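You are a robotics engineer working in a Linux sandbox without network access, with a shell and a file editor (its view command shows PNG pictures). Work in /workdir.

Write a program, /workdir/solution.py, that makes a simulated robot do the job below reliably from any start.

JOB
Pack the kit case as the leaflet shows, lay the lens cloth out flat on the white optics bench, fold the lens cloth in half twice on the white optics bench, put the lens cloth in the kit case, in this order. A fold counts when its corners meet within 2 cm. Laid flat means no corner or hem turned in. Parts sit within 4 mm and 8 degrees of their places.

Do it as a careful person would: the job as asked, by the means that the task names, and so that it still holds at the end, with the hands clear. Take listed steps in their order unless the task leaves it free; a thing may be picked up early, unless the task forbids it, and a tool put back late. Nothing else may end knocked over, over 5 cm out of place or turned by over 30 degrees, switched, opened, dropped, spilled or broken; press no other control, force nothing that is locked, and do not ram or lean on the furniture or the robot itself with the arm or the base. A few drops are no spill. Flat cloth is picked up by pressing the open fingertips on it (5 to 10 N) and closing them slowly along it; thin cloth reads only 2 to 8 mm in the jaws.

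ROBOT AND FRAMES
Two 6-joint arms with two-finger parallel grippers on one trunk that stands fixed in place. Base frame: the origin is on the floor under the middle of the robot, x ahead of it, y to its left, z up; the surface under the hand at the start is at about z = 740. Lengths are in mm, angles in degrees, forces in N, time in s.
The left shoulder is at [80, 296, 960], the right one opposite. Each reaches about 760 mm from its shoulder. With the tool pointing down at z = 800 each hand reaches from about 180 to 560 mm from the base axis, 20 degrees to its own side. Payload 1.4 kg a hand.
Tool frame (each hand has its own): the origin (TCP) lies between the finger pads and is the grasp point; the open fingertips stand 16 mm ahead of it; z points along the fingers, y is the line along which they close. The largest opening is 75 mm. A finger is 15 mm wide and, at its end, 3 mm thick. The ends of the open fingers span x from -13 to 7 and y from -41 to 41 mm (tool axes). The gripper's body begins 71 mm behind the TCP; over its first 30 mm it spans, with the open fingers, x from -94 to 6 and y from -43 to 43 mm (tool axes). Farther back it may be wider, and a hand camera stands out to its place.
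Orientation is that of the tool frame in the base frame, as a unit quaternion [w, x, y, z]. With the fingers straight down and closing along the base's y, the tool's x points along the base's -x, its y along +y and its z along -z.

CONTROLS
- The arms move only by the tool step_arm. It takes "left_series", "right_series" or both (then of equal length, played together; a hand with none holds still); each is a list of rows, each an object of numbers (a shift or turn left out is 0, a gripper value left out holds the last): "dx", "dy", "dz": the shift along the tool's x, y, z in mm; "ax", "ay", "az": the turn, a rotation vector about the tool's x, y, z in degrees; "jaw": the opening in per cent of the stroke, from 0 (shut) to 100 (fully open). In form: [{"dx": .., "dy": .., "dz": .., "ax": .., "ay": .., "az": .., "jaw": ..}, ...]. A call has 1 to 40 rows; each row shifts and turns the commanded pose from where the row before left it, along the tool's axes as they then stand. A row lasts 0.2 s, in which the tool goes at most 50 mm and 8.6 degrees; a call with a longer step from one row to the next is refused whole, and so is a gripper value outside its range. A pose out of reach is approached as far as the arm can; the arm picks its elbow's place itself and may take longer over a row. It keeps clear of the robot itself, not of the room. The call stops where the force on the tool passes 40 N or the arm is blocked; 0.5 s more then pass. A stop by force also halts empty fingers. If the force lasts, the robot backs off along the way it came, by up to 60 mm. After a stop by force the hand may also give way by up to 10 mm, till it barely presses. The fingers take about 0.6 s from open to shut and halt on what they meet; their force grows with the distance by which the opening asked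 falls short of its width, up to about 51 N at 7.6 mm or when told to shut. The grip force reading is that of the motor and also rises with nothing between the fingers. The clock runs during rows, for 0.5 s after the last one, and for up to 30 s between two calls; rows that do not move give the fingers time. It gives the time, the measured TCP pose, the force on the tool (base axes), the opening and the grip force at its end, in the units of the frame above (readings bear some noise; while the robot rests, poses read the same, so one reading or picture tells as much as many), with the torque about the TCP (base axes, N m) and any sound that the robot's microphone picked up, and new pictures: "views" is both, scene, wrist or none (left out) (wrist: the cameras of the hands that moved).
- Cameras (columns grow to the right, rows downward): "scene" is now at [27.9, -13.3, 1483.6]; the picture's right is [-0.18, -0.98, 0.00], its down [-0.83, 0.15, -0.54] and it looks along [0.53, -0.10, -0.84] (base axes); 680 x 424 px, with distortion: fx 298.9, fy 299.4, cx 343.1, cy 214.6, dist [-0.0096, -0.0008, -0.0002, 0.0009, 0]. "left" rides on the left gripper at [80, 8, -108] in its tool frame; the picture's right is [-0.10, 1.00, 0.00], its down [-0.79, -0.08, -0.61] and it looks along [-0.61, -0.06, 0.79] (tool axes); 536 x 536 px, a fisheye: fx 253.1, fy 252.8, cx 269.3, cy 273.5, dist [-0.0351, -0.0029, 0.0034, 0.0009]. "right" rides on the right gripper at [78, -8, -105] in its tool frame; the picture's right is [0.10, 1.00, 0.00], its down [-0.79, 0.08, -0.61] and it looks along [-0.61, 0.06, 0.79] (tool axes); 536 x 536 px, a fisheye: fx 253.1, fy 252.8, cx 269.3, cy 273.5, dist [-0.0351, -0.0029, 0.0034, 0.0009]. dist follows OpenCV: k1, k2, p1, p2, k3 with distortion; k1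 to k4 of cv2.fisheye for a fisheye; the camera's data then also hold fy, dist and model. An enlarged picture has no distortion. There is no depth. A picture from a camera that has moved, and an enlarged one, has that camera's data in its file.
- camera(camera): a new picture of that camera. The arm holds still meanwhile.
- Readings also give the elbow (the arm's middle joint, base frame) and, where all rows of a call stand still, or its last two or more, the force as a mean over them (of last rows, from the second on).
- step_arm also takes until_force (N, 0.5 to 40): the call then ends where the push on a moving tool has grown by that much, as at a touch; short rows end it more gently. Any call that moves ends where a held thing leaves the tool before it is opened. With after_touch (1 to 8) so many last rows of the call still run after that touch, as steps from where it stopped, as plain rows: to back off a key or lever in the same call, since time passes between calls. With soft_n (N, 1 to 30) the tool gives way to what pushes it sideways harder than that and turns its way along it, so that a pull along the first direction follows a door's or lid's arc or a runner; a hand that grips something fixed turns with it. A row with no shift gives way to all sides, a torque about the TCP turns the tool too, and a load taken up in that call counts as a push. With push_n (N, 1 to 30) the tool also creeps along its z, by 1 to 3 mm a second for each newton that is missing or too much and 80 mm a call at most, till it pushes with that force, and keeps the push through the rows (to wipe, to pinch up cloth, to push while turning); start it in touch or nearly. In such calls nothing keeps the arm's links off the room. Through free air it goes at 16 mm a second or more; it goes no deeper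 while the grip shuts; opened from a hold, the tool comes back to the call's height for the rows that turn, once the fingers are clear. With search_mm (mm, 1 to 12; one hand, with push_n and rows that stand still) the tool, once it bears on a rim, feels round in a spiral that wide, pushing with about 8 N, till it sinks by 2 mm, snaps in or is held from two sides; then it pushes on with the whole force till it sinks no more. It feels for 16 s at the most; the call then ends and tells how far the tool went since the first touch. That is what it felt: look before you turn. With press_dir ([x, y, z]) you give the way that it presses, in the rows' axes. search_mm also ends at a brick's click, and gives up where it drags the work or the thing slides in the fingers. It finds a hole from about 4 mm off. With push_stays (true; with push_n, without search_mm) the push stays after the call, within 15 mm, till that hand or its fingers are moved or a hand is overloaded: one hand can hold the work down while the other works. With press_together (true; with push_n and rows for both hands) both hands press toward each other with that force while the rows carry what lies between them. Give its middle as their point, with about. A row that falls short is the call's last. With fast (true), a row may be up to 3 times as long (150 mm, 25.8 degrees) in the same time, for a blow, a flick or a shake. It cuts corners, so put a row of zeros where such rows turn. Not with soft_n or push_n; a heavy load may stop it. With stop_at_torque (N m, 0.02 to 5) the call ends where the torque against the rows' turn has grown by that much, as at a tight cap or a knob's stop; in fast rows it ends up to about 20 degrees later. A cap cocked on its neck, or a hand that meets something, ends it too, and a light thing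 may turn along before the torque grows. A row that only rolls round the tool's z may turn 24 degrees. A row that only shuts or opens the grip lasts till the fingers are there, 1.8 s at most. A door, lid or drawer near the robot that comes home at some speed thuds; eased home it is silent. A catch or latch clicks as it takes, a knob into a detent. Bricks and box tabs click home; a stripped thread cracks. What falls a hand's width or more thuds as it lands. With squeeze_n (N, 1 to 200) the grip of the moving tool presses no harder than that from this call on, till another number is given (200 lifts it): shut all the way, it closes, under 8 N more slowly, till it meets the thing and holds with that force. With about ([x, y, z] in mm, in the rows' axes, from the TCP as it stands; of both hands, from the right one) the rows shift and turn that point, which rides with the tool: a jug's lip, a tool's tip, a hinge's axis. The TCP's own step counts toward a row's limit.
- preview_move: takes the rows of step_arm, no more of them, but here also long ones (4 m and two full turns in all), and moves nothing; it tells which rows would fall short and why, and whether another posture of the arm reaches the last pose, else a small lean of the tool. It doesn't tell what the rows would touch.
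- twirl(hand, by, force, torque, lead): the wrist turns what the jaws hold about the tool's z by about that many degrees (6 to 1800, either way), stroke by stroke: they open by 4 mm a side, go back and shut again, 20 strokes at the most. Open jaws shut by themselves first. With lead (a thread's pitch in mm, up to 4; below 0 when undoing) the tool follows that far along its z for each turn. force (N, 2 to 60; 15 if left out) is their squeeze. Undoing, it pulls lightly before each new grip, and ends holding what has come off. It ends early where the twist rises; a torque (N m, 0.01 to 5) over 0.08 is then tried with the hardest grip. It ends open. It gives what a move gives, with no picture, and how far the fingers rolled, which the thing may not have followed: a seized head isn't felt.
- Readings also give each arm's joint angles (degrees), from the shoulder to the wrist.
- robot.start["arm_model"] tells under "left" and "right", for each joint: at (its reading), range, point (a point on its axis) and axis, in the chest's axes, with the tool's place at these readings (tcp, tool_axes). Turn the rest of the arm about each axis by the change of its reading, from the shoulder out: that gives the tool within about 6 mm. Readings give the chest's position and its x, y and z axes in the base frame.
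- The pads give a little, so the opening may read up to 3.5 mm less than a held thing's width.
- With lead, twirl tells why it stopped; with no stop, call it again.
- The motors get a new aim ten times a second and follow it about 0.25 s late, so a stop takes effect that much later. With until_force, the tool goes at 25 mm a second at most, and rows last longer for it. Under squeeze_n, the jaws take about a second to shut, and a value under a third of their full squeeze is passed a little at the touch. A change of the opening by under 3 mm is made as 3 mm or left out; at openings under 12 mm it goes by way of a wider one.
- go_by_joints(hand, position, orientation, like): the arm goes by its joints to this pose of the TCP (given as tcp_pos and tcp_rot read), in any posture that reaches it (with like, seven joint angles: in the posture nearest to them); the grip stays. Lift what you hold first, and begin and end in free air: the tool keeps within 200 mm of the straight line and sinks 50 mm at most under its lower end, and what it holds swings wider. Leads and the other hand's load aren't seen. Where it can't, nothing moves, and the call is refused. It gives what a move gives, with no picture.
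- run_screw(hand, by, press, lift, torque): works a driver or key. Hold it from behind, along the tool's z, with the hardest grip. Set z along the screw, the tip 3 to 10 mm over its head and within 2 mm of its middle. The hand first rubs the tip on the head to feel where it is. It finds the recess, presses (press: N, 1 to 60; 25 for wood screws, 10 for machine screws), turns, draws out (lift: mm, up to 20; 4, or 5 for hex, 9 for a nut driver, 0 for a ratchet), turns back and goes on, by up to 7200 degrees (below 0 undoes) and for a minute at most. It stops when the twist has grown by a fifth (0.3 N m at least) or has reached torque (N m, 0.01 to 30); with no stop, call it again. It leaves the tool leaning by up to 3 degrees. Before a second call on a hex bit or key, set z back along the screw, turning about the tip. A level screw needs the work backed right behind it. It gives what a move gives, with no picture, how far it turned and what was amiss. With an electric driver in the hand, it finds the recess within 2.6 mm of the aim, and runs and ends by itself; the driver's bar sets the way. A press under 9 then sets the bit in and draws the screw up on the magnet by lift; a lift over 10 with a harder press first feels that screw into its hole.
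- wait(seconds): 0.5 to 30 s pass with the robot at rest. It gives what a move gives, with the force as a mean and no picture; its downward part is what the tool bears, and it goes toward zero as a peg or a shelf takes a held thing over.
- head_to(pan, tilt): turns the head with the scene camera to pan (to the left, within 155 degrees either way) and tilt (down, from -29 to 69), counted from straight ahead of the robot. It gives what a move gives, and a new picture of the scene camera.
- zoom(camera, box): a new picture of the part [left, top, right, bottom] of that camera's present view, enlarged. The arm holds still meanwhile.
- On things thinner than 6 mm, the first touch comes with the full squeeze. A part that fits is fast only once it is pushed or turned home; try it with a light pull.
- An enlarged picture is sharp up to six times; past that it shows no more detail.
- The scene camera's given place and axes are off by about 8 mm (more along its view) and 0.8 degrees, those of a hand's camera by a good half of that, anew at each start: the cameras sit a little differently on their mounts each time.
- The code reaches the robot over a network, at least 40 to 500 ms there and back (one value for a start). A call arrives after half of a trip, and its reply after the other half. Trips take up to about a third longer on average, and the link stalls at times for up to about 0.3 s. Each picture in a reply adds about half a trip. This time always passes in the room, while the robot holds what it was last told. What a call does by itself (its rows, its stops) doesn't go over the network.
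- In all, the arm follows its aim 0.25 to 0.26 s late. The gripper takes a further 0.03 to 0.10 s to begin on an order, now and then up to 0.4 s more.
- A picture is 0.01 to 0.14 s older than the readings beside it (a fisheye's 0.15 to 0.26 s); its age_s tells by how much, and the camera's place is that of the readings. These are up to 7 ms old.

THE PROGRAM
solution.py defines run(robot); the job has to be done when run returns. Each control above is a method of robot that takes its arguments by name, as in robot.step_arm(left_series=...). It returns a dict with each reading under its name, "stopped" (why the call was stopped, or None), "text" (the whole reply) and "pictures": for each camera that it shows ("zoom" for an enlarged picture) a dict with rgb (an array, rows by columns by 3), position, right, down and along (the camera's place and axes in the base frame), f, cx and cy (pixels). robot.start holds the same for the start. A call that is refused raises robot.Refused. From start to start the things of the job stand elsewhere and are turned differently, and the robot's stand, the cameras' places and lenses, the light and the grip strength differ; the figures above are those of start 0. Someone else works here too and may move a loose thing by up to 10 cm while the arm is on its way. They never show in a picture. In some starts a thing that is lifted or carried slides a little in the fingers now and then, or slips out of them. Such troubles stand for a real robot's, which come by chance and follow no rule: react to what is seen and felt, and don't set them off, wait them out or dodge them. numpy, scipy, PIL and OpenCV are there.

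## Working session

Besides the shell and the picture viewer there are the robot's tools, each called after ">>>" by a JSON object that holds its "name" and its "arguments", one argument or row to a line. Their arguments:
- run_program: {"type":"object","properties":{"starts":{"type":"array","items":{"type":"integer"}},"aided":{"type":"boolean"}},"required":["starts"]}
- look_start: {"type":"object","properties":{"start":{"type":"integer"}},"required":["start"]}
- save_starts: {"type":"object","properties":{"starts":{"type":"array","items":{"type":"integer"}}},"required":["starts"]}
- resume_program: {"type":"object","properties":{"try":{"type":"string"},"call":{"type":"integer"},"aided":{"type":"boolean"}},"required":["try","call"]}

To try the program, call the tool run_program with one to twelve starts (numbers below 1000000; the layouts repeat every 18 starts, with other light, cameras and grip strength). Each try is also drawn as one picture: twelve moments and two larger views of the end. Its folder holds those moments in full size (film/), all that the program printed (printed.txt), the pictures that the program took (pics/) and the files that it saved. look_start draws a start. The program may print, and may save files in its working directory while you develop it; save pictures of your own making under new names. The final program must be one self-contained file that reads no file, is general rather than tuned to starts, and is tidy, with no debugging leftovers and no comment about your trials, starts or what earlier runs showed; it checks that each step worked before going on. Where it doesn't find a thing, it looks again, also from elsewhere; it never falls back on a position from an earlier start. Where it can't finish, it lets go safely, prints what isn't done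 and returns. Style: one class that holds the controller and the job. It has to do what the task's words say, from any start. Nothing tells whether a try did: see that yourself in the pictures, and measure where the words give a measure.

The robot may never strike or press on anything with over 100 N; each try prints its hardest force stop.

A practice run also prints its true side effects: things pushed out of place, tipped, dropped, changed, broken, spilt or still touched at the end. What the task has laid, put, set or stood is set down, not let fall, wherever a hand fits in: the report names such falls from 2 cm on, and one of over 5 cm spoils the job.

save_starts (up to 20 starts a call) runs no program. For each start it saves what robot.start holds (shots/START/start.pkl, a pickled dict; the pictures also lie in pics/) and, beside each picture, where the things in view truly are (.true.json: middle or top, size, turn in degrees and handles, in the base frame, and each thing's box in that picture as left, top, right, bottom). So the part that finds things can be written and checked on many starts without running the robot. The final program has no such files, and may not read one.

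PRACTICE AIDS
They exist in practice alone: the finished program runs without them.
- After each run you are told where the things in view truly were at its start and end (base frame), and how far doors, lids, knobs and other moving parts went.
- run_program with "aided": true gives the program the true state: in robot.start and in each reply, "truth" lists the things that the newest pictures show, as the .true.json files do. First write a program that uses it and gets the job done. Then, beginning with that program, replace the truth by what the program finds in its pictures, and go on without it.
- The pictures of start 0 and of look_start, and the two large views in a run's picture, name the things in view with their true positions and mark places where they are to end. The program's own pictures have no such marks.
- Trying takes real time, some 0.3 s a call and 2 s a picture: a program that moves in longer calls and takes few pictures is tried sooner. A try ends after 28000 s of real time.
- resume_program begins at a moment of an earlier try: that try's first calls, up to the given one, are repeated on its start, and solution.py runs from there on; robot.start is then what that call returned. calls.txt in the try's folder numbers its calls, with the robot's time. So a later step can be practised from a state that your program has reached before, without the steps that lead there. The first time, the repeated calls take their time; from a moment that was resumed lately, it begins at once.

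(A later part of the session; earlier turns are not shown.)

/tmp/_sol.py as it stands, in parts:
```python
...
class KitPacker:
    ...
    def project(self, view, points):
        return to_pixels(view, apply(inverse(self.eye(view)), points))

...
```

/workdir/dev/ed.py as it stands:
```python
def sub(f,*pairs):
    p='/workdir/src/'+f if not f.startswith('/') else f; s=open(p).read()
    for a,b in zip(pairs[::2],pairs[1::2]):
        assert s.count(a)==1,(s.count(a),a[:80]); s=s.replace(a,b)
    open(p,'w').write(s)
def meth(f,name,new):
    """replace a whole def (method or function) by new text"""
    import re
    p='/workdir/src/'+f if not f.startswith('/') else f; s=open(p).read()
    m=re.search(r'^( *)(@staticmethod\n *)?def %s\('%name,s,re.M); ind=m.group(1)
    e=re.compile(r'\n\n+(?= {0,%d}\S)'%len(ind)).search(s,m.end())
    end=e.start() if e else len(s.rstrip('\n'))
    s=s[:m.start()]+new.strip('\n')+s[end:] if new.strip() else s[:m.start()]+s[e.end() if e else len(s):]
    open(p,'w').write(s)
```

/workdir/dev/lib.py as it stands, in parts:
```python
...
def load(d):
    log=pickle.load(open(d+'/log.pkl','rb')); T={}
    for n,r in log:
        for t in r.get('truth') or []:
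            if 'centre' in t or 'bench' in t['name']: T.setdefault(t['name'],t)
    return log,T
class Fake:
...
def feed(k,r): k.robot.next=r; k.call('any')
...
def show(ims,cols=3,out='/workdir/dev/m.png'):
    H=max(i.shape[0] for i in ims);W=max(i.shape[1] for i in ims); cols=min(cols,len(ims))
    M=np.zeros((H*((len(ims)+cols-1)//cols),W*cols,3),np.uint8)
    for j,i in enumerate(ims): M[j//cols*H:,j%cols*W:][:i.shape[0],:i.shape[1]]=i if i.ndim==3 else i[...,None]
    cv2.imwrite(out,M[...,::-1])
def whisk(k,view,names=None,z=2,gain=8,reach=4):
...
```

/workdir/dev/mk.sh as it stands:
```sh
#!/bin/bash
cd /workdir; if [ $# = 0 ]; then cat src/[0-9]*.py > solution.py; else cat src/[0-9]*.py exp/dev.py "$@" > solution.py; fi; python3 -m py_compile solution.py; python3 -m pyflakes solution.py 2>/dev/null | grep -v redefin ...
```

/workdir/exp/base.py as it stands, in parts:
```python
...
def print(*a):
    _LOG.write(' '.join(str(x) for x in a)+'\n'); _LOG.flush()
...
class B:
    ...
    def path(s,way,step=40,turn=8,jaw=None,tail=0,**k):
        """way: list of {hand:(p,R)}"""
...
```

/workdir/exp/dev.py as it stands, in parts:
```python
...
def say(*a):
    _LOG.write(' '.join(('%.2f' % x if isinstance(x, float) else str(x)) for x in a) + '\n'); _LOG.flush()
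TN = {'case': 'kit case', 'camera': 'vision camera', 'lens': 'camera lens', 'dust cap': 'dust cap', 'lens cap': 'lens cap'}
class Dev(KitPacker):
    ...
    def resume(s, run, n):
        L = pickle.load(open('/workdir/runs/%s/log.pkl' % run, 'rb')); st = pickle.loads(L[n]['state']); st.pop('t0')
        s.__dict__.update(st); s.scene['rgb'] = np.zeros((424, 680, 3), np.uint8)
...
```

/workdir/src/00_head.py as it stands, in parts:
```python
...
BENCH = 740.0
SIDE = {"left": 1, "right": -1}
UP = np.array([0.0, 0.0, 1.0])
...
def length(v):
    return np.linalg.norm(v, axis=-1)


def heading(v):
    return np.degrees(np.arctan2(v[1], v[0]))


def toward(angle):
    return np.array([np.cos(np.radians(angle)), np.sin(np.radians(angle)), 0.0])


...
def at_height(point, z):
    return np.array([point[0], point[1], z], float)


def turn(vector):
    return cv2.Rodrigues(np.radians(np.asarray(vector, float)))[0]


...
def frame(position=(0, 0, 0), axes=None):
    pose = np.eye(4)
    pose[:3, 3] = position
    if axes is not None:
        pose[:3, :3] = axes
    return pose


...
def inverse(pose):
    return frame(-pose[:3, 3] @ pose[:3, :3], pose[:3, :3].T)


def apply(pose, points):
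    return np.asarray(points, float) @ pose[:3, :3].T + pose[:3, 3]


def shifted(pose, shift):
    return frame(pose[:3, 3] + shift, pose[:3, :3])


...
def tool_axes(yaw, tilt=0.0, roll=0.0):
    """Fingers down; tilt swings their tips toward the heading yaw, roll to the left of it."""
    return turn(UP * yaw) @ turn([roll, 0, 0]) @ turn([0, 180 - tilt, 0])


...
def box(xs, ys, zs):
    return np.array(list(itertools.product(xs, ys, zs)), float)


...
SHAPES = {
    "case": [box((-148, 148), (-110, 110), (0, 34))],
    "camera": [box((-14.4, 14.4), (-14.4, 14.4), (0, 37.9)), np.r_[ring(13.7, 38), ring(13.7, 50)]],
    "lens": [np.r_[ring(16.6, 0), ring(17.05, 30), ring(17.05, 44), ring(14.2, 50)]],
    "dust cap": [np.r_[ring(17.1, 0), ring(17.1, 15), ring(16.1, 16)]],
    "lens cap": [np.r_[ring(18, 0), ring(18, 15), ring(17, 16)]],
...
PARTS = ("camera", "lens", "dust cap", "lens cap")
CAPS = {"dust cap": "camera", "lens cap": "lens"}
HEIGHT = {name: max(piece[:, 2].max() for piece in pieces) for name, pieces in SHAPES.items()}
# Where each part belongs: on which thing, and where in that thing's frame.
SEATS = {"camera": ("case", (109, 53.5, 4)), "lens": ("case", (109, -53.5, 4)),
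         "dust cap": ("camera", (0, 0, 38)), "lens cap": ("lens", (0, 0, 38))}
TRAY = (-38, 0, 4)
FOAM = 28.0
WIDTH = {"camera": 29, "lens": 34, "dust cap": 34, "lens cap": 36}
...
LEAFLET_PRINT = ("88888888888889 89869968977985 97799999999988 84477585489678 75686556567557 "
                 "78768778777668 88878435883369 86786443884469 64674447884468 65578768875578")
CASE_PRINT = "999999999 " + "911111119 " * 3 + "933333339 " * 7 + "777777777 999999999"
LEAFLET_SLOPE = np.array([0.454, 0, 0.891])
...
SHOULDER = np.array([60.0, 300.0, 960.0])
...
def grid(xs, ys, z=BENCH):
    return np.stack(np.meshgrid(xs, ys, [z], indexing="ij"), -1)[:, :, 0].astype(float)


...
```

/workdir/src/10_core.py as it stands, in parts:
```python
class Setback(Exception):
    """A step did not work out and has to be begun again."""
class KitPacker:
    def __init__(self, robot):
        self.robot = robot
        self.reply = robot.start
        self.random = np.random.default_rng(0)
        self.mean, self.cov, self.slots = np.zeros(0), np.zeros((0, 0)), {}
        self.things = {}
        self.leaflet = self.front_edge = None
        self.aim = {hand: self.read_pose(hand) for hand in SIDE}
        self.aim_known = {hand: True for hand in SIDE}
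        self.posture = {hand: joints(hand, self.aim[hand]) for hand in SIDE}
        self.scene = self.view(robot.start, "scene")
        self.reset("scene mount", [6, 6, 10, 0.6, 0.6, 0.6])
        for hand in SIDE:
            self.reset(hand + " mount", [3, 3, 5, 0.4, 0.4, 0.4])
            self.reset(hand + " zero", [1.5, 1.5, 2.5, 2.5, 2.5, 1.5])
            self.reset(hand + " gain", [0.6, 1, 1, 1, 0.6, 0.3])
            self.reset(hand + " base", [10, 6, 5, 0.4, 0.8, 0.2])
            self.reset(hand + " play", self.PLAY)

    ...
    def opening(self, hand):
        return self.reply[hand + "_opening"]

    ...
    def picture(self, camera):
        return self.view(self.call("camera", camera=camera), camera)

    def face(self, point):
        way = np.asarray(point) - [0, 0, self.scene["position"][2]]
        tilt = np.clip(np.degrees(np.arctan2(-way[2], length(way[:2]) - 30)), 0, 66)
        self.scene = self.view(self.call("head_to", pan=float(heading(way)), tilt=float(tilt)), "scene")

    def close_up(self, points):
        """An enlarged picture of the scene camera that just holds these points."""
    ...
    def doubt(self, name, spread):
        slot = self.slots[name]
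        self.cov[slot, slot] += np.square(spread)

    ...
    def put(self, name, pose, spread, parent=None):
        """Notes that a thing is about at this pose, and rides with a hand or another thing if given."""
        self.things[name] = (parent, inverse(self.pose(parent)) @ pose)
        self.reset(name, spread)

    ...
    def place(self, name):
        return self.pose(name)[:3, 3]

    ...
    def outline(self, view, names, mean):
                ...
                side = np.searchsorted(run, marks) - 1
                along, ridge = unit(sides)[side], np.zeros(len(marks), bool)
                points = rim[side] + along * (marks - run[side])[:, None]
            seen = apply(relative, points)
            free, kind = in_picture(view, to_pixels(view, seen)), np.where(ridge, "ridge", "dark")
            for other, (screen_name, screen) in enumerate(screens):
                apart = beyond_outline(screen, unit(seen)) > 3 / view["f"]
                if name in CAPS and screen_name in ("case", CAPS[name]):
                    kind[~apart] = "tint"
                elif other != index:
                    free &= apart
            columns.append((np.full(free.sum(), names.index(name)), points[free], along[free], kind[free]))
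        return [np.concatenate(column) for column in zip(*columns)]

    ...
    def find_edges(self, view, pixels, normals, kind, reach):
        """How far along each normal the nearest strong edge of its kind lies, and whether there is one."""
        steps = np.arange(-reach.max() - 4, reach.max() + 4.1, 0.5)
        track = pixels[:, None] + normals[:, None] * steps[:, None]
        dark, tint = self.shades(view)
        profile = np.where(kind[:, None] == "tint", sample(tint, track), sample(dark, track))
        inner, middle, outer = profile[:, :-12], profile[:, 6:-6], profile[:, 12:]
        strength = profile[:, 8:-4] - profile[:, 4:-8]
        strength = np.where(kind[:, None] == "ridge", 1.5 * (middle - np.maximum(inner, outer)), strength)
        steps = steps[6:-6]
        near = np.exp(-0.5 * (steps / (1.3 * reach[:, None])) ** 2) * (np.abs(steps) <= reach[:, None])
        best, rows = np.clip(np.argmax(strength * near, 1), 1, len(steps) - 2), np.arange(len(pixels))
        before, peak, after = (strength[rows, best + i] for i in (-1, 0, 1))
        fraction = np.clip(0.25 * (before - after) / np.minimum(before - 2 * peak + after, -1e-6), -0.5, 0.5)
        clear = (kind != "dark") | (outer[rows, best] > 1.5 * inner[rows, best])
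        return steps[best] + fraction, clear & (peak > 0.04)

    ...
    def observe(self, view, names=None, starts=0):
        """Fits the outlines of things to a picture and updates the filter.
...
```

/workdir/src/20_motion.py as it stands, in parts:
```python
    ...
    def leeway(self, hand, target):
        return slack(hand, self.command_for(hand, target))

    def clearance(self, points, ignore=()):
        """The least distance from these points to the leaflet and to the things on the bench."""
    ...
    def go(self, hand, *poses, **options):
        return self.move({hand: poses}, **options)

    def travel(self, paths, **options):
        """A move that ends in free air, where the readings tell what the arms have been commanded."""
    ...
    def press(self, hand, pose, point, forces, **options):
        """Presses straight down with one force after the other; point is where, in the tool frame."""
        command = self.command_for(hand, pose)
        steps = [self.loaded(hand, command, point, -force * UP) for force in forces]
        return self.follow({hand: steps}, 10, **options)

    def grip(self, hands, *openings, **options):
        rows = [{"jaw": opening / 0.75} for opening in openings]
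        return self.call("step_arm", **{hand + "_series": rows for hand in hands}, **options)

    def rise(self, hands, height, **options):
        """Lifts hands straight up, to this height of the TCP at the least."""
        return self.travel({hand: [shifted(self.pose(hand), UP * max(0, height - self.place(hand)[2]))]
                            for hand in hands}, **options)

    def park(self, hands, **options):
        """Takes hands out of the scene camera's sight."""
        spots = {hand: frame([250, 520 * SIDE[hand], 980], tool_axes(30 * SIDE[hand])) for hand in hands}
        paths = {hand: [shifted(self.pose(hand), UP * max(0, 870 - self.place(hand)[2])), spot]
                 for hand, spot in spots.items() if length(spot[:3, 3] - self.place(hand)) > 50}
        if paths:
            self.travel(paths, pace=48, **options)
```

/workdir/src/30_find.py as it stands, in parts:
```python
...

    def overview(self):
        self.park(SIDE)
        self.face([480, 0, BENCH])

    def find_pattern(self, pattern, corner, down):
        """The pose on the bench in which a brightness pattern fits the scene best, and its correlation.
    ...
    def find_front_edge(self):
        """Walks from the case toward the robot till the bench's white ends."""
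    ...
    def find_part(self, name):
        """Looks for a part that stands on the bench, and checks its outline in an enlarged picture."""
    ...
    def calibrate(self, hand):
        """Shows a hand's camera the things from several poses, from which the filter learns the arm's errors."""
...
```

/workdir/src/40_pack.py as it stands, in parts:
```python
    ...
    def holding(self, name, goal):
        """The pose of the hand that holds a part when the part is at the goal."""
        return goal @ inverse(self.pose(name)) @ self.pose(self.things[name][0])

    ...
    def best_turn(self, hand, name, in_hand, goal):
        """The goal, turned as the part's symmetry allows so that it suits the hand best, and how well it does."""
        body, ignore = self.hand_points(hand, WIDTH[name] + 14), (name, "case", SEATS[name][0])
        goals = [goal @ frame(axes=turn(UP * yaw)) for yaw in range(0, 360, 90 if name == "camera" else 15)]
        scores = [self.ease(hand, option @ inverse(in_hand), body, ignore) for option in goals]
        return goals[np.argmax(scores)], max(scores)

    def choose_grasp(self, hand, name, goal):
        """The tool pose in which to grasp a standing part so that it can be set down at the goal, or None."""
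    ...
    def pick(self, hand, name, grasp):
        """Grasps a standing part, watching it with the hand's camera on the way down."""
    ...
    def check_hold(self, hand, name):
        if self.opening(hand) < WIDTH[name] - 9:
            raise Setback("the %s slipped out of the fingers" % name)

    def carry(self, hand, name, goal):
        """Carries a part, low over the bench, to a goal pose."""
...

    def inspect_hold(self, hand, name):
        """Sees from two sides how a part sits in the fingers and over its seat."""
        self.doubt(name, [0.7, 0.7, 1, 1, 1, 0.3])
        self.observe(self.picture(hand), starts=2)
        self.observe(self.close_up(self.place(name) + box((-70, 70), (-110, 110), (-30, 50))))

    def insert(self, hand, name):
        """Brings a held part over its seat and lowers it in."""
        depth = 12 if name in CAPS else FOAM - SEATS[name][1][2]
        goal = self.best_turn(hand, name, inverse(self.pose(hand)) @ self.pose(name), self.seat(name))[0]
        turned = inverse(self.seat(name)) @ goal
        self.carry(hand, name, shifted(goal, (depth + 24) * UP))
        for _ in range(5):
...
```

```bash
cd /workdir
python3 - <<'E'
import sys; sys.path.insert(0,'dev')
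from ed import *
sub('00_head.py','''(109, 53.5, 4)), "lens": ("case", (109, -53.5, 4)),
         "dust cap": ("camera", (0, 0, 38)), "lens cap": ("lens", (0, 0, 38))}''','''(108, 53.5, 4)), "lens": ("case", (108, -53.5, 4)),
         "dust cap": ("camera", (0, 0, 46)), "lens cap": ("lens", (0, 0, 44))}
DEPTH = {"camera": 24, "lens": 24, "dust cap": 4, "lens cap": 6}''')
sub('10_core.py','''                    kind[~apart] = "tint"
''','''                    kind[~apart] = "tint"
                elif name in PARTS and screen_name == "case":
                    kind[~apart] = "faint"
                    free &= apart | (apply(self.pose(name, mean), points)[:, 2] > BENCH + FOAM + 3)
''','''        inner, middle, outer = profile''','''        profile[kind == "faint"] = np.sqrt(profile[kind == "faint"].clip(0, 0.2))
        inner, middle, outer = profile''','''clear = (kind != "dark") | (outer[rows, best] > 1.5 * inner[rows, best])''','''clear = np.isin(kind, ("tint", "ridge")) | (outer[rows, best] > 1.5 * inner[rows, best])''')
meth('40_pack.py','insert','''
    def touch_down(self, hand, name, goal):
        """Lowers a held part to a pose. Friction bends the way alike each time, so a miss is aimed off."""
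        pose, bias = self.holding(name, goal), np.zeros(3)
        for _ in range(5):
            self.go(hand, shifted(pose, bias + 11 * UP), shifted(pose, bias - UP), pace=4)
            self.check_hold(hand, name)
            miss = (self.place(name) - goal[:3, 3]) * [1, 1, 0]
            if length(miss) < 0.8:
                break
            bias -= 0.7 * miss

    def release(self, hand, name, pose, parent=None):
        self.grip([hand], WIDTH[name] + 4, WIDTH[name] + 14)
        self.put(name, pose, [1.5, 1.5, 1.5, 2, 2, 2] if parent else [2, 2, 0, 0, 0, 3], parent)
        self.rise([hand], self.place(hand)[2] + 55, pace=12)

    def insert(self, hand, name):
        """Brings a held part over its seat, lowers it in and lets go."""
        goal = self.best_turn(hand, name, inverse(self.pose(hand)) @ self.pose(name), self.seat(name))[0]
        turned, depth = inverse(self.seat(name)) @ goal, DEPTH[name]
        self.carry(hand, name, shifted(goal, (depth + 22) * UP))
        for attempt in range(6):
            self.inspect_hold(hand, name)
            goal = self.seat(name) @ turned
            self.touch_down(hand, name, shifted(goal, depth * UP + 1.3 * (attempt > 1) * toward(90 * attempt)))
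            foot = (inverse(self.pose(hand)) @ self.pose(name))[:3, 3]
            home = shifted(self.pose(hand), (goal[2, 3] - self.place(name)[2]) * UP)
            if name in CAPS:
                self.listen(name, self.press(hand, shifted(home, 2 * UP), foot, [9, 9, 1]))
                break
            self.go(hand, shifted(home, (depth - 12) * UP), pace=3, relative=True)
            if self.place(name)[2] - goal[2, 3] < depth - 6:
                self.go(hand, home, pace=4, relative=True)
                self.press(hand, home, foot, [3, 0.5])
                break
            self.travel({hand: [shifted(home, (depth + 16) * UP)]}, pace=6)
        else:
            raise Setback("the %s did not go in" % name)
        self.check_hold(hand, name)
        self.release(hand, name, goal, SEATS[name][0])

    def listen(self, cap, reply):
        if any(sound in str(reply.get("heard")) for sound in ("snap", "click")):
            self.clicked.add(cap)

    def press_home(self, name, forces, aside=(0, 0, 0)):
        """Presses on a part's top with shut fingertips, harder and harder, till it clicks."""
        hand, tip = "right", np.array([4, 0, 16])
        top = apply(self.pose(name), HEIGHT[name] * UP) + aside
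        for tilt in (10, 15, 20, 25, 30):
            axes = tool_axes(heading(top - SHOULDER * [1, -1, 1]), tilt)
            pose = frame(top - axes @ tip, axes)
            if self.leeway(hand, pose) > 20:
                break
        self.travel({hand: [shifted(pose, 35 * UP)]}, jaw=0, rest=2)
        self.travel({hand: [shifted(pose, 6 * UP)]}, pace=8, relative=True)
        for force in forces:
            reply = self.press(hand, pose, tip, [force], rest=1)
            self.listen(name, reply)
            if reply["stopped"] or name in self.clicked:
                break
        if self.aim_known[hand]:
            self.press(hand, pose, tip, [force / 2, 0])
        self.rise([hand], top[2] + 55, pace=12)

    def misfit(self, name):
        """How far a part is seen to be from its seat, in mm."""
        self.doubt(name, [1, 1, 1, 2, 2, 1])
        seat = self.seat(name)[:3, 3]
        axes = tool_axes(heading(seat - SHOULDER * [1, -1, 1]), 22)
        reply = self.travel({"right": [frame(at_height(seat, BENCH + 135), axes)]}, jaw=70, rest=1, views="wrist")
        views = self.view(reply, "right"), self.close_up(seat + box((-70, 70), (-110, 110), (0, 50)))
        if max([self.observe(view, starts=2).get(name, 0) for view in views]) < 0.6:
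            return np.inf
        offset = inverse(self.seat(name)) @ self.pose(name)
        return length(apply(offset, HEIGHT[name] * UP) - HEIGHT[name] * UP)

    def free_spot(self, name):
        """A place on the bench for a part, in easy reach of both hands."""
        spots = grid(np.arange(self.front_edge + 50, 500, 20), np.arange(-100, 101, 20)).reshape(-1, 3)
        return max(spots, key=lambda p: min(self.clearance(p[None], (name,)), 70) - 0.1 * length(p[:2] - [380, -20]))

    def set_down(self, hand, name, spot):
        """Stands a held part on the bench."""
        goal = self.best_turn(hand, name, inverse(self.pose(hand)) @ self.pose(name), spot)[0]
        self.carry(hand, name, shifted(goal, 14 * UP))
        self.go(hand, self.holding(name, shifted(goal, -3 * UP)), pace=4)
        self.release(hand, name, goal)

    def fetch(self, name):
        """Takes a part into the right hand; the left hand first brings it within reach if need be."""
        grasp = self.choose_grasp("right", name, self.seat(name))
        if grasp is None:
            spot = frame(self.free_spot(name), turn(UP * 40))
            grasp = self.choose_grasp("left", name, spot)
            if grasp is None:
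                raise Setback("no hand can grasp the " + name)
            self.park(["right"])
            self.pick("left", name, grasp)
            self.set_down("left", name, spot)
            self.look_for(name)
            grasp = self.choose_grasp("right", name, self.seat(name))
            if grasp is None:
                raise Setback("the right hand cannot grasp the " + name)
        self.pick("right", name, grasp)

    def pack(self, name):
        """Gets one part into its seat and sees that it is there."""
        if name not in self.things:
            self.look_for(name)
        if length(self.place(name) - self.seat(name)[:3, 3]) > 7:
            self.fetch(name)
            self.insert("right", name)
        misfit = self.misfit(name)
        for attempt in range(4):
            if misfit > 8 or misfit < 3 and (name in self.clicked or name not in CAPS):
                break
            forces = (3, 10, 15, 20, 24, 27) if name in CAPS else (3, 8)
            self.press_home(name, forces, 5 * (attempt > 0) * toward(120 * attempt))
            misfit = self.misfit(name)
        if misfit > 3 and name not in self.clicked:
            raise Setback("the %s is not in its seat" % name)

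    def recover(self, name):
        """Frees the hands after a setback with a part, and forgets where it was."""
        hand = self.things.get(name, [None])[0]
        if hand in SIDE and self.opening(hand) > WIDTH[name] - 9:
            self.rise([hand], BENCH + 100, pace=8)
            self.set_down(hand, name, frame(self.free_spot(name)))
        self.things.pop(name, None)
        for hand in SIDE:
            if self.place(hand)[2] < BENCH + 120:
                self.grip([hand], 52, 52)
                self.rise([hand], BENCH + 130, pace=15)
''')
meth('40_pack.py','inspect_hold','''
    def inspect_hold(self, hand, name):
        """Sees from two sides how a part sits in the fingers, and that the case is where it was."""
        for spread in (1, 6):
            self.doubt(name, spread * np.array([1, 0.2, 1, 1.5, 1.5, 0.3]))
            views = self.picture(hand), self.close_up(self.place(name) + box((-70, 70), (-120, 120), (-30, 50)))
            near, far = (self.observe(view, starts=2 * spread) for view in views)
            self.check_hold(hand, name)
            if min(near.get(name, 0), far.get(name, 1), max(near.get("case", 0), far.get("case", 0))) > 0.6:
                return
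        raise Setback("the %s or the case is not as expected" % name)
''')
meth('30_find.py','survey','''
    def find_case(self):
        case, _ = self.find_pattern(CASE_PRINT, np.array([178, 135, 30]), np.array([-1, 0, 0]))
        view = self.close_up(apply(case, 1.25 * SHAPES["case"][0]))
        if "case" in self.things and self.observe(view, ["case"]).get("case", 0) > 0.7:
            return True
        self.put("case", case, [6, 6, 0, 0, 0, 3])
        return self.observe(view, ["case"], 4).get("case", 0) > 0.6

    def look_for(self, *names):
        """Finds the leaflet, the case and these parts, turning the head elsewhere if need be."""
        self.park(SIDE)
        missing = ["case", *names]
        for aside in (0, -250, 250, -100):
            self.face([480, aside, BENCH])
            leaflet, fit = self.find_pattern(LEAFLET_PRINT, 298 * LEAFLET_SLOPE + [0, 210, 0], -LEAFLET_SLOPE)
            if fit > 0.6:
                self.leaflet = leaflet
            if self.leaflet is not None and self.find_case():
                missing = [name for name in missing if name != "case" and not self.find_part(name)]
            if not missing:
                return
        raise Setback("not found: " + ", ".join(missing))

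    def survey(self):
        """Finds all things and learns the errors of both arms."""
        self.look_for(*PARTS)
        self.front_edge = self.find_front_edge()
        for hand in SIDE:
            self.park(set(SIDE) - {hand})
            self.calibrate(hand)
''')
meth('30_find.py','overview','')
sub('10_core.py','''        self.things = {}
''','''        self.things, self.clicked = {}, set()
''')
E
cat > exp/e5.py <<'E'
def main(k):
    k.survey()
    for n in PARTS:
        for attempt in range(4):
            say('==',n)
            try: k.pack(n); break
            except Setback as e: say('SETBACK',e,k.T.get(TN[n])); print(e); k.recover(n)
    print(k.clicked)
_m=Dev.misfit
def misfit(s,n):
    v=_m(s,n); say('  misfit',n,float(v),(inverse(s.seat(n))@s.pose(n))[:3,3]); return v
Dev.misfit=misfit
E
dev/mk.sh exp/e5.py
```

```text
(no output)
```

>>> {"name": "run_program", "arguments": {
  "starts": [0,1,2,4,10,16],
  "aided": true
}}

```text
start 0: the program ran to its end; ended at 326 s after 183 calls; force stops 0; side effects: none; picture: runs/009_start0/film.png
truly, at the start (base frame, mm): vision camera middle [560.0, 79.0, 765.0], turned -160.0 degrees; camera lens middle [351.0, 141.0, 765.0], turned 131.0 degrees; dust cap middle [464.0, 131.0, 748.0], turned 33.0 degrees; lens cap middle [443.0, -41.0, 748.0], turned -111.0 degrees; lens cloth middle [498.0, 399.0, 759.0], its own corners [[455.0, 454.0, 741.0], [518.0, 403.0, 741.0], [588.0, 308.0, 741.0], [580.0, 405.0, 742.0]], 20% lying open; white optics bench top [555.0, 120.0, 740.0], turned -90.0 degrees; kit case top [410.0, -205.0, 744.0], turned -90.0 degrees; kit case middle [448.0, -205.0, 757.0], turned -90.0 degrees; leaflet middle [717.0, 151.0, 873.0], turned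 -95.0 degrees
truly, at the end (base frame, mm): vision camera middle [336.0, 51.0, 765.0], turned -176.0 degrees; camera lens middle [555.0, -259.0, 769.0], turned 71.0 degrees; dust cap middle [464.0, 131.0, 748.0], turned 33.0 degrees; lens cap middle [443.0, -41.0, 748.0], turned -111.0 degrees; lens cloth middle [498.0, 399.0, 759.0], its own corners [[455.0, 454.0, 741.0], [518.0, 403.0, 741.0], [588.0, 308.0, 741.0], [580.0, 405.0, 742.0]], 20% lying open; white optics bench top [555.0, 120.0, 740.0], turned -90.0 degrees; kit case top [410.0, -205.0, 744.0], turned -90.0 degrees
the camera is not where it was
the camera or the case is not as expected
the camera or the case is not as expected
the camera or the case is not as expected
the lens or the case is not as expected
the lens is not in its seat
not found: lens
not found: lens
EXC

start 1: the program ran to its end; ended at 293 s after 149 calls; force stops 0; side effects: none; picture: runs/009_start1/film.png
truly, at the start (base frame, mm): vision camera middle [482.0, -136.0, 765.0], turned 140.0 degrees; camera lens middle [545.0, -20.0, 765.0], turned -37.0 degrees; dust cap middle [380.0, -102.0, 748.0], turned 70.0 degrees; lens cap middle [686.0, -204.0, 748.0], turned 78.0 degrees; lens cloth middle [482.0, 329.0, 760.0], its own corners [[452.0, 390.0, 741.0], [506.0, 338.0, 747.0], [555.0, 216.0, 741.0], [546.0, 269.0, 744.0]], 21% lying open; white optics bench top [605.0, -30.0, 740.0], turned -90.0 degrees; kit case top [460.0, -355.0, 744.0], turned -90.0 degrees; kit case middle [498.0, -355.0, 757.0], turned -90.0 degrees
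truly, at the end (base frame, mm): vision camera middle [540.0, -156.0, 765.0], turned 80.0 degrees; camera lens middle [383.0, -9.0, 757.0], turned -46.0 degrees; dust cap middle [375.0, -100.0, 748.0], turned 78.0 degrees; lens cap middle [686.0, -204.0, 748.0], turned 78.0 degrees; lens cloth middle [482.0, 329.0, 760.0], its own corners [[452.0, 390.0, 741.0], [506.0, 338.0, 747.0], [555.0, 216.0, 741.0], [546.0, 269.0, 744.0]], 21% lying open; white optics bench top [605.0, -30.0, 740.0], turned -90.0 degrees; kit case top [460.0, -355.0, 744.0], turned -90.0 degrees; leaflet middle [737.0, 77.0, 873.0], turned -85.0 degrees; kit case middle [498.0, -355.0, 757.0], turned -90.0 degrees
the camera or the case is not as expected
the camera is not where it was
the camera or the case is not as expected
the move was stopped: stopped in row 15 (right hand): the held thing left the tool; the commanded pose is now the measured one
the lens or the case is not as expected
the lens or the case is not as expected
the lens or the case is not as expected
the lens or the case is not as expected
EXC

start 2: the program ran to its end; ended at 387 s after 162 calls; force stops 0; side effects: none; picture: runs/009_start2/film.png
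truly, at the start (base frame, mm): vision camera middle [576.0, -184.0, 765.0], turned -124.0 degrees; camera lens middle [466.0, -75.0, 765.0], turned 121.0 degrees; dust cap middle [387.0, -229.0, 748.0], turned 40.0 degrees; lens cap middle [566.0, -73.0, 748.0], turned -89.0 degrees; lens cloth middle [431.0, 240.0, 763.0], its own corners [[408.0, 292.0, 741.0], [462.0, 242.0, 741.0], [488.0, 109.0, 741.0], [409.0, 245.0, 786.0]], 20% lying open; white optics bench top [555.0, -80.0, 740.0], turned -90.0 degrees; kit case top [410.0, -405.0, 744.0], turned -90.0 degrees; kit case middle [448.0, -405.0, 757.0], turned -90.0 degrees
truly, at the end (base frame, mm): vision camera middle [466.0, -24.0, 765.0], turned -180.0 degrees; camera lens middle [381.0, -26.0, 765.0], turned 135.0 degrees; dust cap middle [387.0, -229.0, 748.0], turned 40.0 degrees; lens cap middle [566.0, -73.0, 748.0], turned -89.0 degrees; lens cloth middle [431.0, 240.0, 763.0], its own corners [[408.0, 292.0, 741.0], [462.0, 242.0, 741.0], [488.0, 109.0, 741.0], [409.0, 245.0, 786.0]], 20% lying open; white optics bench top [555.0, -80.0, 740.0], turned -90.0 degrees; kit case top [410.0, -405.0, 744.0], turned -90.0 degrees; leaflet middle [758.0, -183.0, 873.0], turned -89.0 degrees; kit case middle [448.0, -405.0, 757.0], turned -90.0 degrees; small carriage middle [395.0, 860.0, 767.0], turned -98.0 degrees
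the camera or the case is not as expected
the camera or the case is not as expected
the camera or the case is not as expected
the camera is not where it was
the lens or the case is not as expected
the lens or the case is not as expected
the lens or the case is not as expected
the lens or the case is not as expected
EXC

start 4: the program ran to its end; ended at 297 s after 174 calls; force stops 0; side effects: none; picture: runs/009_start4/film.png
truly, at the start (base frame, mm): vision camera middle [477.0, -101.0, 765.0], turned 147.0 degrees; camera lens middle [536.0, 35.0, 765.0], turned -97.0 degrees; dust cap middle [482.0, 60.0, 748.0], turned -76.0 degrees; lens cap middle [574.0, -24.0, 748.0], turned 88.0 degrees; lens cloth middle [486.0, 295.0, 760.0], its own corners [[434.0, 344.0, 741.0], [494.0, 303.0, 741.0], [594.0, 205.0, 741.0], [458.0, 271.0, 774.0]], 19% lying open; white optics bench top [555.0, 70.0, 740.0], turned -90.0 degrees; kit case top [410.0, -255.0, 744.0], turned -90.0 degrees; kit case middle [448.0, -255.0, 757.0], turned -90.0 degrees
truly, at the end (base frame, mm): vision camera middle [338.0, 32.0, 765.0], turned 98.0 degrees; camera lens middle [556.0, -309.0, 769.0], turned -126.0 degrees; dust cap middle [482.0, 60.0, 748.0], turned -76.0 degrees; lens cap middle [574.0, -24.0, 748.0], turned 88.0 degrees; lens cloth middle [486.0, 295.0, 760.0], its own corners [[434.0, 344.0, 741.0], [494.0, 303.0, 741.0], [594.0, 205.0, 741.0], [458.0, 271.0, 774.0]], 19% lying open; white optics bench top [555.0, 70.0, 740.0], turned -90.0 degrees; kit case top [410.0, -255.0, 744.0], turned -90.0 degrees; kit case middle [448.0, -255.0, 757.0], turned -90.0 degrees
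the camera or the case is not as expected
the camera or the case is not as expected
the camera is not where it was
the camera or the case is not as expected
the lens or the case is not as expected
the lens is not in its seat
not found: lens
not found: lens
EXC

start 10: the program ran to its end; ended at 297 s after 189 calls; force stops 0; side effects: none; picture: runs/009_start10/film.png
truly, at the start (base frame, mm): vision camera middle [395.0, 115.0, 765.0], turned 153.0 degrees; camera lens middle [563.0, 64.0, 765.0], turned 145.0 degrees; dust cap middle [386.0, -39.0, 748.0], turned 63.0 degrees; lens cap middle [534.0, 147.0, 748.0], turned 178.0 degrees; lens cloth middle [489.0, 440.0, 756.0], its own corners [[441.0, 500.0, 741.0], [512.0, 438.0, 741.0], [606.0, 343.0, 741.0], [467.0, 455.0, 776.0]], 21% lying open; white optics bench top [555.0, 120.0, 740.0], turned -90.0 degrees; kit case top [410.0, -205.0, 744.0], turned -90.0 degrees; kit case middle [448.0, -205.0, 757.0], turned -90.0 degrees; leaflet middle [735.0, 81.0, 873.0], turned -95.0 degrees
truly, at the end (base frame, mm): vision camera middle [301.0, 24.0, 765.0], turned 175.0 degrees; camera lens middle [342.0, 37.0, 765.0], turned 126.0 degrees; dust cap middle [386.0, -39.0, 748.0], turned 63.0 degrees; lens cap middle [534.0, 147.0, 748.0], turned 178.0 degrees; lens cloth middle [489.0, 440.0, 756.0], its own corners [[441.0, 500.0, 741.0], [512.0, 438.0, 741.0], [606.0, 343.0, 741.0], [467.0, 455.0, 776.0]], 21% lying open; white optics bench top [555.0, 120.0, 740.0], turned -90.0 degrees; kit case top [410.0, -205.0, 744.0], turned -90.0 degrees
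the camera or the case is not as expected
the camera or the case is not as expected
the camera or the case is not as expected
the camera or the case is not as expected
the lens is not where it was
not found: lens
not found: lens
not found: lens
EXC

start 16: the program ran to its end; ended at 342 s after 183 calls; force stops 0; side effects: none; picture: runs/009_start16/film.png
truly, at the start (base frame, mm): vision camera middle [501.0, -34.0, 765.0], turned 82.0 degrees; camera lens middle [541.0, 19.0, 765.0], turned -179.0 degrees; dust cap middle [417.0, -28.0, 748.0], turned -109.0 degrees; lens cap middle [355.0, -81.0, 748.0], turned 161.0 degrees; lens cloth middle [556.0, 366.0, 761.0], its own corners [[543.0, 429.0, 741.0], [580.0, 357.0, 741.0], [588.0, 234.0, 741.0], [608.0, 293.0, 762.0]], 20% lying open; white optics bench top [605.0, 70.0, 740.0], turned -90.0 degrees; kit case top [460.0, -255.0, 744.0], turned -90.0 degrees; kit case middle [498.0, -255.0, 757.0], turned -90.0 degrees; leaflet middle [706.0, 94.0, 873.0], turned -87.0 degrees
truly, at the end (base frame, mm): vision camera middle [368.0, 88.0, 765.0], turned 167.0 degrees; camera lens middle [352.0, 38.0, 765.0], turned -170.0 degrees; dust cap middle [444.0, -33.0, 748.0], turned -105.0 degrees; lens cap middle [355.0, -81.0, 748.0], turned 161.0 degrees; lens cloth middle [556.0, 366.0, 761.0], its own corners [[543.0, 429.0, 741.0], [580.0, 357.0, 741.0], [588.0, 234.0, 741.0], [608.0, 293.0, 762.0]], 20% lying open; white optics bench top [605.0, 70.0, 740.0], turned -90.0 degrees; kit case top [503.0, -402.0, 744.0], turned -92.0 degrees; leaflet middle [706.0, 94.0, 873.0], turned -87.0 degrees
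the camera or the case is not as expected
the camera or the case is not as expected
the camera or the case is not as expected
the camera or the case is not as expected
the lens or the case is not as expected
the lens or the case is not as expected
not found: lens
the lens or the case is not as expected
EXC
```

```bash
cd /workdir; for d in runs/009*; do echo $d; grep -E "misfit|SETB|Error|snap|REACH|stopped" $d/out.txt | cut -c1-170; done
```

```text
runs/009_start0
SETBACK the camera is not where it was {'name': 'vision camera', 'centre': [362.0, 62.0, 765.0], 'size': [29.0, 29.0, 50.0], 'yaw': 131.0, 'tilt': 0, 'foot_top_z': [740.0
SETBACK the camera or the case is not as expected {'name': 'vision camera', 'centre': [555.0, -150.0, 813.0], 'size': [29.0, 29.0, 50.0], 'yaw': 91.0, 'tilt': 0, 'foot_to
SETBACK the camera or the case is not as expected {'name': 'vision camera', 'centre': [555.0, -152.0, 814.0], 'size': [29.0, 29.0, 50.0], 'yaw': -180.0, 'tilt': 0, 'foot_
SETBACK the camera or the case is not as expected {'name': 'vision camera', 'centre': [555.0, -153.0, 813.0], 'size': [29.0, 29.0, 50.0], 'yaw': -180.0, 'tilt': 1, 'foot_
SETBACK the lens or the case is not as expected {'name': 'camera lens', 'centre': [553.0, -262.0, 812.0], 'size': [34.0, 34.0, 50.0], 'yaw': 71.0, 'tilt': 0, 'foot_top_z'
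  misfit lens inf [-0.1  0.  -0.2]
SETBACK the lens is not in its seat {'name': 'camera lens', 'centre': [555.0, -259.0, 769.0], 'size': [34.0, 34.0, 50.0], 'yaw': 71.0, 'tilt': 0, 'foot_top_z': [744.0, 79
SETBACK not found: lens {'name': 'camera lens', 'centre': [555.0, -259.0, 769.0], 'size': [34.0, 34.0, 50.0], 'yaw': 71.0, 'tilt': 0, 'foot_top_z': [744.0, 794.0]}
SETBACK not found: lens {'name': 'camera lens', 'centre': [555.0, -259.0, 769.0], 'size': [34.0, 34.0, 50.0], 'yaw': 71.0, 'tilt': 0, 'foot_top_z': [744.0, 794.0]}
KeyError: 'camera'
runs/009_start1
SETBACK the camera or the case is not as expected {'name': 'vision camera', 'centre': [605.0, -298.0, 810.0], 'size': [29.0, 29.0, 50.0], 'yaw': 91.0, 'tilt': 2, 'foot_to
SETBACK the camera is not where it was {'name': 'vision camera', 'centre': [432.0, 31.0, 765.0], 'size': [29.0, 29.0, 50.0], 'yaw': 88.0, 'tilt': 0, 'foot_top_z': [740.0,
SETBACK the camera or the case is not as expected {'name': 'vision camera', 'centre': [601.0, -303.0, 814.0], 'size': [29.0, 29.0, 50.0], 'yaw': 90.0, 'tilt': 1, 'foot_to
71 t145/155 r [ 573.7 -248.7  829.5] yaw 1 tilt 32 F [3 0 0] op 0.0   stopped in row 15 (right hand): the held thing left the tool 
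SETBACK the move was stopped: stopped in row 15 (right hand): the held thing left the tool; the commanded pose is now the measured one {'name': 'vision camera', 'centre':
SETBACK the lens or the case is not as expected {'name': 'camera lens', 'centre': [604.0, -406.0, 817.0], 'size': [34.0, 34.0, 50.0], 'yaw': -80.0, 'tilt': 1, 'foot_top_z
SETBACK the lens or the case is not as expected {'name': 'camera lens', 'centre': [605.0, -405.0, 817.0], 'size': [34.0, 34.0, 50.0], 'yaw': -75.0, 'tilt': 1, 'foot_top_z
SETBACK the lens or the case is not as expected {'name': 'camera lens', 'centre': [604.0, -404.0, 817.0], 'size': [34.0, 34.0, 50.0], 'yaw': -75.0, 'tilt': 1, 'foot_top_z
SETBACK the lens or the case is not as expected {'name': 'camera lens', 'centre': [589.0, -402.0, 806.0], 'size': [34.0, 34.0, 50.0], 'yaw': -80.0, 'tilt': 48, 'foot_top_
KeyError: 'camera'
runs/009_start10
SETBACK the camera or the case is not as expected {'name': 'vision camera', 'centre': [554.0, -150.0, 810.0], 'size': [29.0, 29.0, 50.0], 'yaw': 91.0, 'tilt': 3, 'foot_to
SETBACK the camera or the case is not as expected {'name': 'vision camera', 'centre': [556.0, -150.0, 815.0], 'size': [29.0, 29.0, 50.0], 'yaw': 90.0, 'tilt': 1, 'foot_to
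SETBACK the camera or the case is not as expected {'name': 'vision camera', 'centre': [555.0, -150.0, 814.0], 'size': [29.0, 29.0, 50.0], 'yaw': 91.0, 'tilt': 1, 'foot_to
SETBACK the camera or the case is not as expected {'name': 'vision camera', 'centre': [553.0, -153.0, 811.0], 'size': [29.0, 29.0, 50.0], 'yaw': 91.0, 'tilt': 0, 'foot_to
SETBACK the lens is not where it was {'name': 'camera lens', 'centre': [582.0, 114.0, 765.0], 'size': [34.0, 34.0, 50.0], 'yaw': 146.0, 'tilt': 0, 'foot_top_z': [740.0, 7
SETBACK not found: lens {'name': 'camera lens', 'centre': [342.0, 37.0, 765.0], 'size': [34.0, 34.0, 50.0], 'yaw': 126.0, 'tilt': 0, 'foot_top_z': [740.0, 790.0]}
SETBACK not found: lens {'name': 'camera lens', 'centre': [342.0, 37.0, 765.0], 'size': [34.0, 34.0, 50.0], 'yaw': 126.0, 'tilt': 0, 'foot_top_z': [740.0, 790.0]}
SETBACK not found: lens {'name': 'camera lens', 'centre': [342.0, 37.0, 765.0], 'size': [34.0, 34.0, 50.0], 'yaw': 126.0, 'tilt': 0, 'foot_top_z': [740.0, 790.0]}
KeyError: 'camera'
runs/009_start16
SETBACK the camera or the case is not as expected {'name': 'vision camera', 'centre': [603.0, -203.0, 811.0], 'size': [29.0, 29.0, 50.0], 'yaw': 89.0, 'tilt': 1, 'foot_to
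SETBACK the camera or the case is not as expected {'name': 'vision camera', 'centre': [603.0, -203.0, 813.0], 'size': [29.0, 29.0, 50.0], 'yaw': 90.0, 'tilt': 1, 'foot_to
SETBACK the camera or the case is not as expected {'name': 'vision camera', 'centre': [601.0, -202.0, 811.0], 'size': [29.0, 29.0, 50.0], 'yaw': 91.0, 'tilt': 1, 'foot_to
SETBACK the camera or the case is not as expected {'name': 'vision camera', 'centre': [603.0, -201.0, 811.0], 'size': [29.0, 29.0, 50.0], 'yaw': 90.0, 'tilt': 1, 'foot_to
SETBACK the lens or the case is not as expected {'name': 'camera lens', 'centre': [599.0, -311.0, 810.0], 'size': [34.0, 34.0, 50.0], 'yaw': 151.0, 'tilt': 1, 'foot_top_z
SETBACK the lens or the case is not as expected {'name': 'camera lens', 'centre': [598.0, -281.0, 787.0], 'size': [34.0, 34.0, 50.0], 'yaw': 149.0, 'tilt': 7, 'foot_top_z
SETBACK not found: lens {'name': 'camera lens', 'centre': [370.0, 37.0, 765.0], 'size': [34.0, 34.0, 50.0], 'yaw': -170.0, 'tilt': 0, 'foot_top_z': [740.0, 790.0]}
SETBACK the lens or the case is not as expected {'name': 'camera lens', 'centre': [643.0, -461.0, 814.0], 'size': [34.0, 34.0, 50.0], 'yaw': 128.0, 'tilt': 1, 'foot_top_z
KeyError: 'camera'
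runs/009_start2
SETBACK the camera or the case is not as expected {'name': 'vision camera', 'centre': [551.0, -349.0, 806.0], 'size': [29.0, 29.0, 50.0], 'yaw': -180.0, 'tilt': 1, 'foot_
SETBACK the camera or the case is not as expected {'name': 'vision camera', 'centre': [554.0, -352.0, 813.0], 'size': [29.0, 29.0, 50.0], 'yaw': 179.0, 'tilt': 1, 'foot_t
SETBACK the camera or the case is not as expected {'name': 'vision camera', 'centre': [553.0, -351.0, 814.0], 'size': [29.0, 29.0, 50.0], 'yaw': 179.0, 'tilt': 1, 'foot_t
SETBACK the camera is not where it was {'name': 'vision camera', 'centre': [466.0, -24.0, 765.0], 'size': [29.0, 29.0, 50.0], 'yaw': -180.0, 'tilt': 0, 'foot_top_z': [740
SETBACK the lens or the case is not as expected {'name': 'camera lens', 'centre': [553.0, -458.0, 812.0], 'size': [34.0, 34.0, 50.0], 'yaw': 76.0, 'tilt': 1, 'foot_top_z'
SETBACK the lens or the case is not as expected {'name': 'camera lens', 'centre': [553.0, -456.0, 812.0], 'size': [34.0, 34.0, 50.0], 'yaw': 76.0, 'tilt': 1, 'foot_top_z'
SETBACK the lens or the case is not as expected {'name': 'camera lens', 'centre': [552.0, -457.0, 811.0], 'size': [34.0, 34.0, 50.0], 'yaw': 77.0, 'tilt': 1, 'foot_top_z'
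SETBACK the lens or the case is not as expected {'name': 'camera lens', 'centre': [553.0, -457.0, 812.0], 'size': [34.0, 34.0, 50.0], 'yaw': 76.0, 'tilt': 1, 'foot_top_z'
KeyError: 'camera'
runs/009_start4
SETBACK the camera or the case is not as expected {'name': 'vision camera', 'centre': [552.0, -200.0, 812.0], 'size': [29.0, 29.0, 50.0], 'yaw': 90.0, 'tilt': 1, 'foot_to
SETBACK the camera or the case is not as expected {'name': 'vision camera', 'centre': [556.0, -201.0, 813.0], 'size': [29.0, 29.0, 50.0], 'yaw': 90.0, 'tilt': 1, 'foot_to
SETBACK the camera is not where it was {'name': 'vision camera', 'centre': [426.0, -70.0, 765.0], 'size': [29.0, 29.0, 50.0], 'yaw': 92.0, 'tilt': 0, 'foot_top_z': [740.0
SETBACK the camera or the case is not as expected {'name': 'vision camera', 'centre': [553.0, -203.0, 814.0], 'size': [29.0, 29.0, 50.0], 'yaw': 90.0, 'tilt': 0, 'foot_to
SETBACK the lens or the case is not as expected {'name': 'camera lens', 'centre': [547.0, -311.0, 803.0], 'size': [34.0, 34.0, 50.0], 'yaw': -127.0, 'tilt': 2, 'foot_top_
  misfit lens inf [ 0.1 -0.1  0.2]
SETBACK the lens is not in its seat {'name': 'camera lens', 'centre': [556.0, -309.0, 769.0], 'size': [34.0, 34.0, 50.0], 'yaw': -126.0, 'tilt': 0, 'foot_top_z': [744.0, 
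SETBACK not found: lens {'name': 'camera lens', 'centre': [556.0, -309.0, 769.0], 'size': [34.0, 34.0, 50.0], 'yaw': -126.0, 'tilt': 0, 'foot_top_z': [744.0, 794.0]}
SETBACK not found: lens {'name': 'camera lens', 'centre': [556.0, -309.0, 769.0], 'size': [34.0, 34.0, 50.0], 'yaw': -126.0, 'tilt': 0, 'foot_top_z': [744.0, 794.0]}
KeyError: 'camera'
```

```bash
cd /workdir/dev; cat >> lib.py <<'E'
def L(run): return pickle.load(open(glob.glob('/workdir/runs/'+run+'/log.pkl')[0],'rb'))
def at(log,n):
    """controller as it was right after call n returned (before any observe)"""
    k=KitPacker.__new__(KitPacker); k.robot=Fake(None); k.__dict__.update(pickle.loads(log[n-1]['state']))
    k.reply=[e['r'] for e in log[:n] if 'left_tcp_pos' in e['r']][-1]; feed(k,log[n]['r'])
    sc=[e['r'] for e in log[:n+1] if e['r'].get('pictures',{}).get('scene')]
    if sc: k.scene=k.view(sc[-1],'scene')
    p=log[n]['r'].get('pictures',{})
    return k,[k.view(log[n]['r'],'scene' if c=='zoom' else c,c) for c in p]
def truth(log,n,name):
    for e in log[n::-1]:
        for t in e['r'].get('truth') or []:
            if t['name']==TN.get(name,name) and 'centre' in t: return t
def crop(k,v,im,name,z,half=110):
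    u=(k.project(v,apply(k.pose(name),UP*HEIGHT[name]/2))*z).astype(int); return cv2.getRectSubPix(im,(2*half,2*half),(float(u[0]),float(u[1])))
E
grep -A1 -E "^[0-9]+ (camera|zoom)" ../runs/009_start0/out.txt | grep -A5 " camera {" | grep -v "^--" | cut -c1-40 | paste - - | head -12;  grep -B4 misfit ../runs/009_start0/out.txt | cut -c1-100
python3 - <<'E'
from lib import *
log=L('009_start16'); last=None
for i,e in enumerate(log):
    for t in e['r'].get('truth') or []:
        if t['name']=='kit case' and 'top' in t and t['top']!=last: last=t['top']; print(i,last)
E
```

```text
45 camera {'camera': 'right'}	46 zoom {'camera': 'scene', 'box': [351,
    obs r cas99 R86 cam36 rig92 [ 0.3  0	47 camera {'camera': 'right'}
48 zoom {'camera': 'scene', 'box': [351,	    obs r cas98 R85 cam37 rig100 [-0.  -
58 zoom {'camera': 'scene', 'box': [324,	    obs s cas100 
65 camera {'camera': 'right'}	66 zoom {'camera': 'scene', 'box': [352,
    obs r cas98 R84 cam34 rig100 [ 0.1  	67 camera {'camera': 'right'}
68 zoom {'camera': 'scene', 'box': [352,	    obs r cas98 R81 cam38 rig100 [-0.1 -
78 zoom {'camera': 'scene', 'box': [324,	    obs s cas97 
85 camera {'camera': 'right'}	86 zoom {'camera': 'scene', 'box': [352,
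    obs r cas97 R87 cam39 rig100 [ 0.2  	87 camera {'camera': 'right'}
88 zoom {'camera': 'scene', 'box': [352,	    obs r cas97 R90 cam45 rig92 [-0. -0.
101 camera {'camera': 'right'}	102 zoom {'camera': 'scene', 'box': [389
133 t287/291 r [ 551.2 -263.   868.7] yaw 4 tilt 21 F [-1  0  0] op 70.0    
134 zoom {'camera': 'scene', 'box': [385, 159, 483, 219]}
    obs r cas83 R78 len46 rig100 [-0.3  0.   0.   0.1  0.   0. ]
    obs s cas100 len55 
  misfit lens inf [-0.1  0.  -0.2]
0 [460.0, -255.0, 744.0]
123 [503.0, -402.0, 744.0]
```

```bash
cd /workdir/dev; grep -E "^(11[4-9]|12[0-4]) " ../runs/009_start16/out.txt | cut -c1-100; python3 - <<'E'
from lib import *
ims=[]
for run,n,name in (('009_start0',45,'camera'),('009_start0',46,'camera'),('009_start0',101,'lens'),('009_start0',102,'lens'),('009_start0',133,'lens'),('009_start0',134,'lens')):
    k,(v,)=at(L(run),n); z=4 if v['camera']!='scene' else 2
    ims.append(crop(k,v,whisk(k,v,[name],z=z,gain=2,reach=3),name,z,160))
for n in (123,124):
    k,(v,)=at(L('009_start16'),n); ims.append(cv2.resize(v['rgb'],(320,320*v['rgb'].shape[0]//v['rgb'].shape[1]),interpolation=cv2.INTER_AREA))
show([(255*(i/255.)**.6).astype(np.uint8) for i in ims],4)
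E
```

```text
114 zoom {'camera': 'scene', 'box': [347, 142, 540, 262]}
115 zoom {'camera': 'scene', 'box': [404, 285, 501, 346]}
116 zoom {'camera': 'scene', 'box': [33, 237, 130, 297]}
117 zoom {'camera': 'scene', 'box': [437, 208, 534, 268]}
118 zoom {'camera': 'scene', 'box': [287, 219, 384, 280]}
119 t244/252 r [358.3  13.3 843.8] yaw 44 tilt 32 F [-1 -1  1] op 55.9    
120 t246/254 r [360.6  16.7 816. ] yaw 45 tilt 32 F [0 0 0] op 55.9    
121 t248/258 r [365.1  21.7 789.9] yaw 45 tilt 34 F [-1 -1  4] op 55.9    
122 t250/260 r [360.9  16.8 780.4] yaw 45 tilt 32 F [0 0 2] op 33.0 squee=30   
123 t255/265 r [ 610.6 -291.9  825.4] yaw 3 tilt 31 F [-3  2 -1] op 28.6    
124 camera {'camera': 'right'}Traceback (most recent call last):
  File "<stdin>", line 7, in <module>
ValueError: not enough values to unpack (expected 1, got 0)
```

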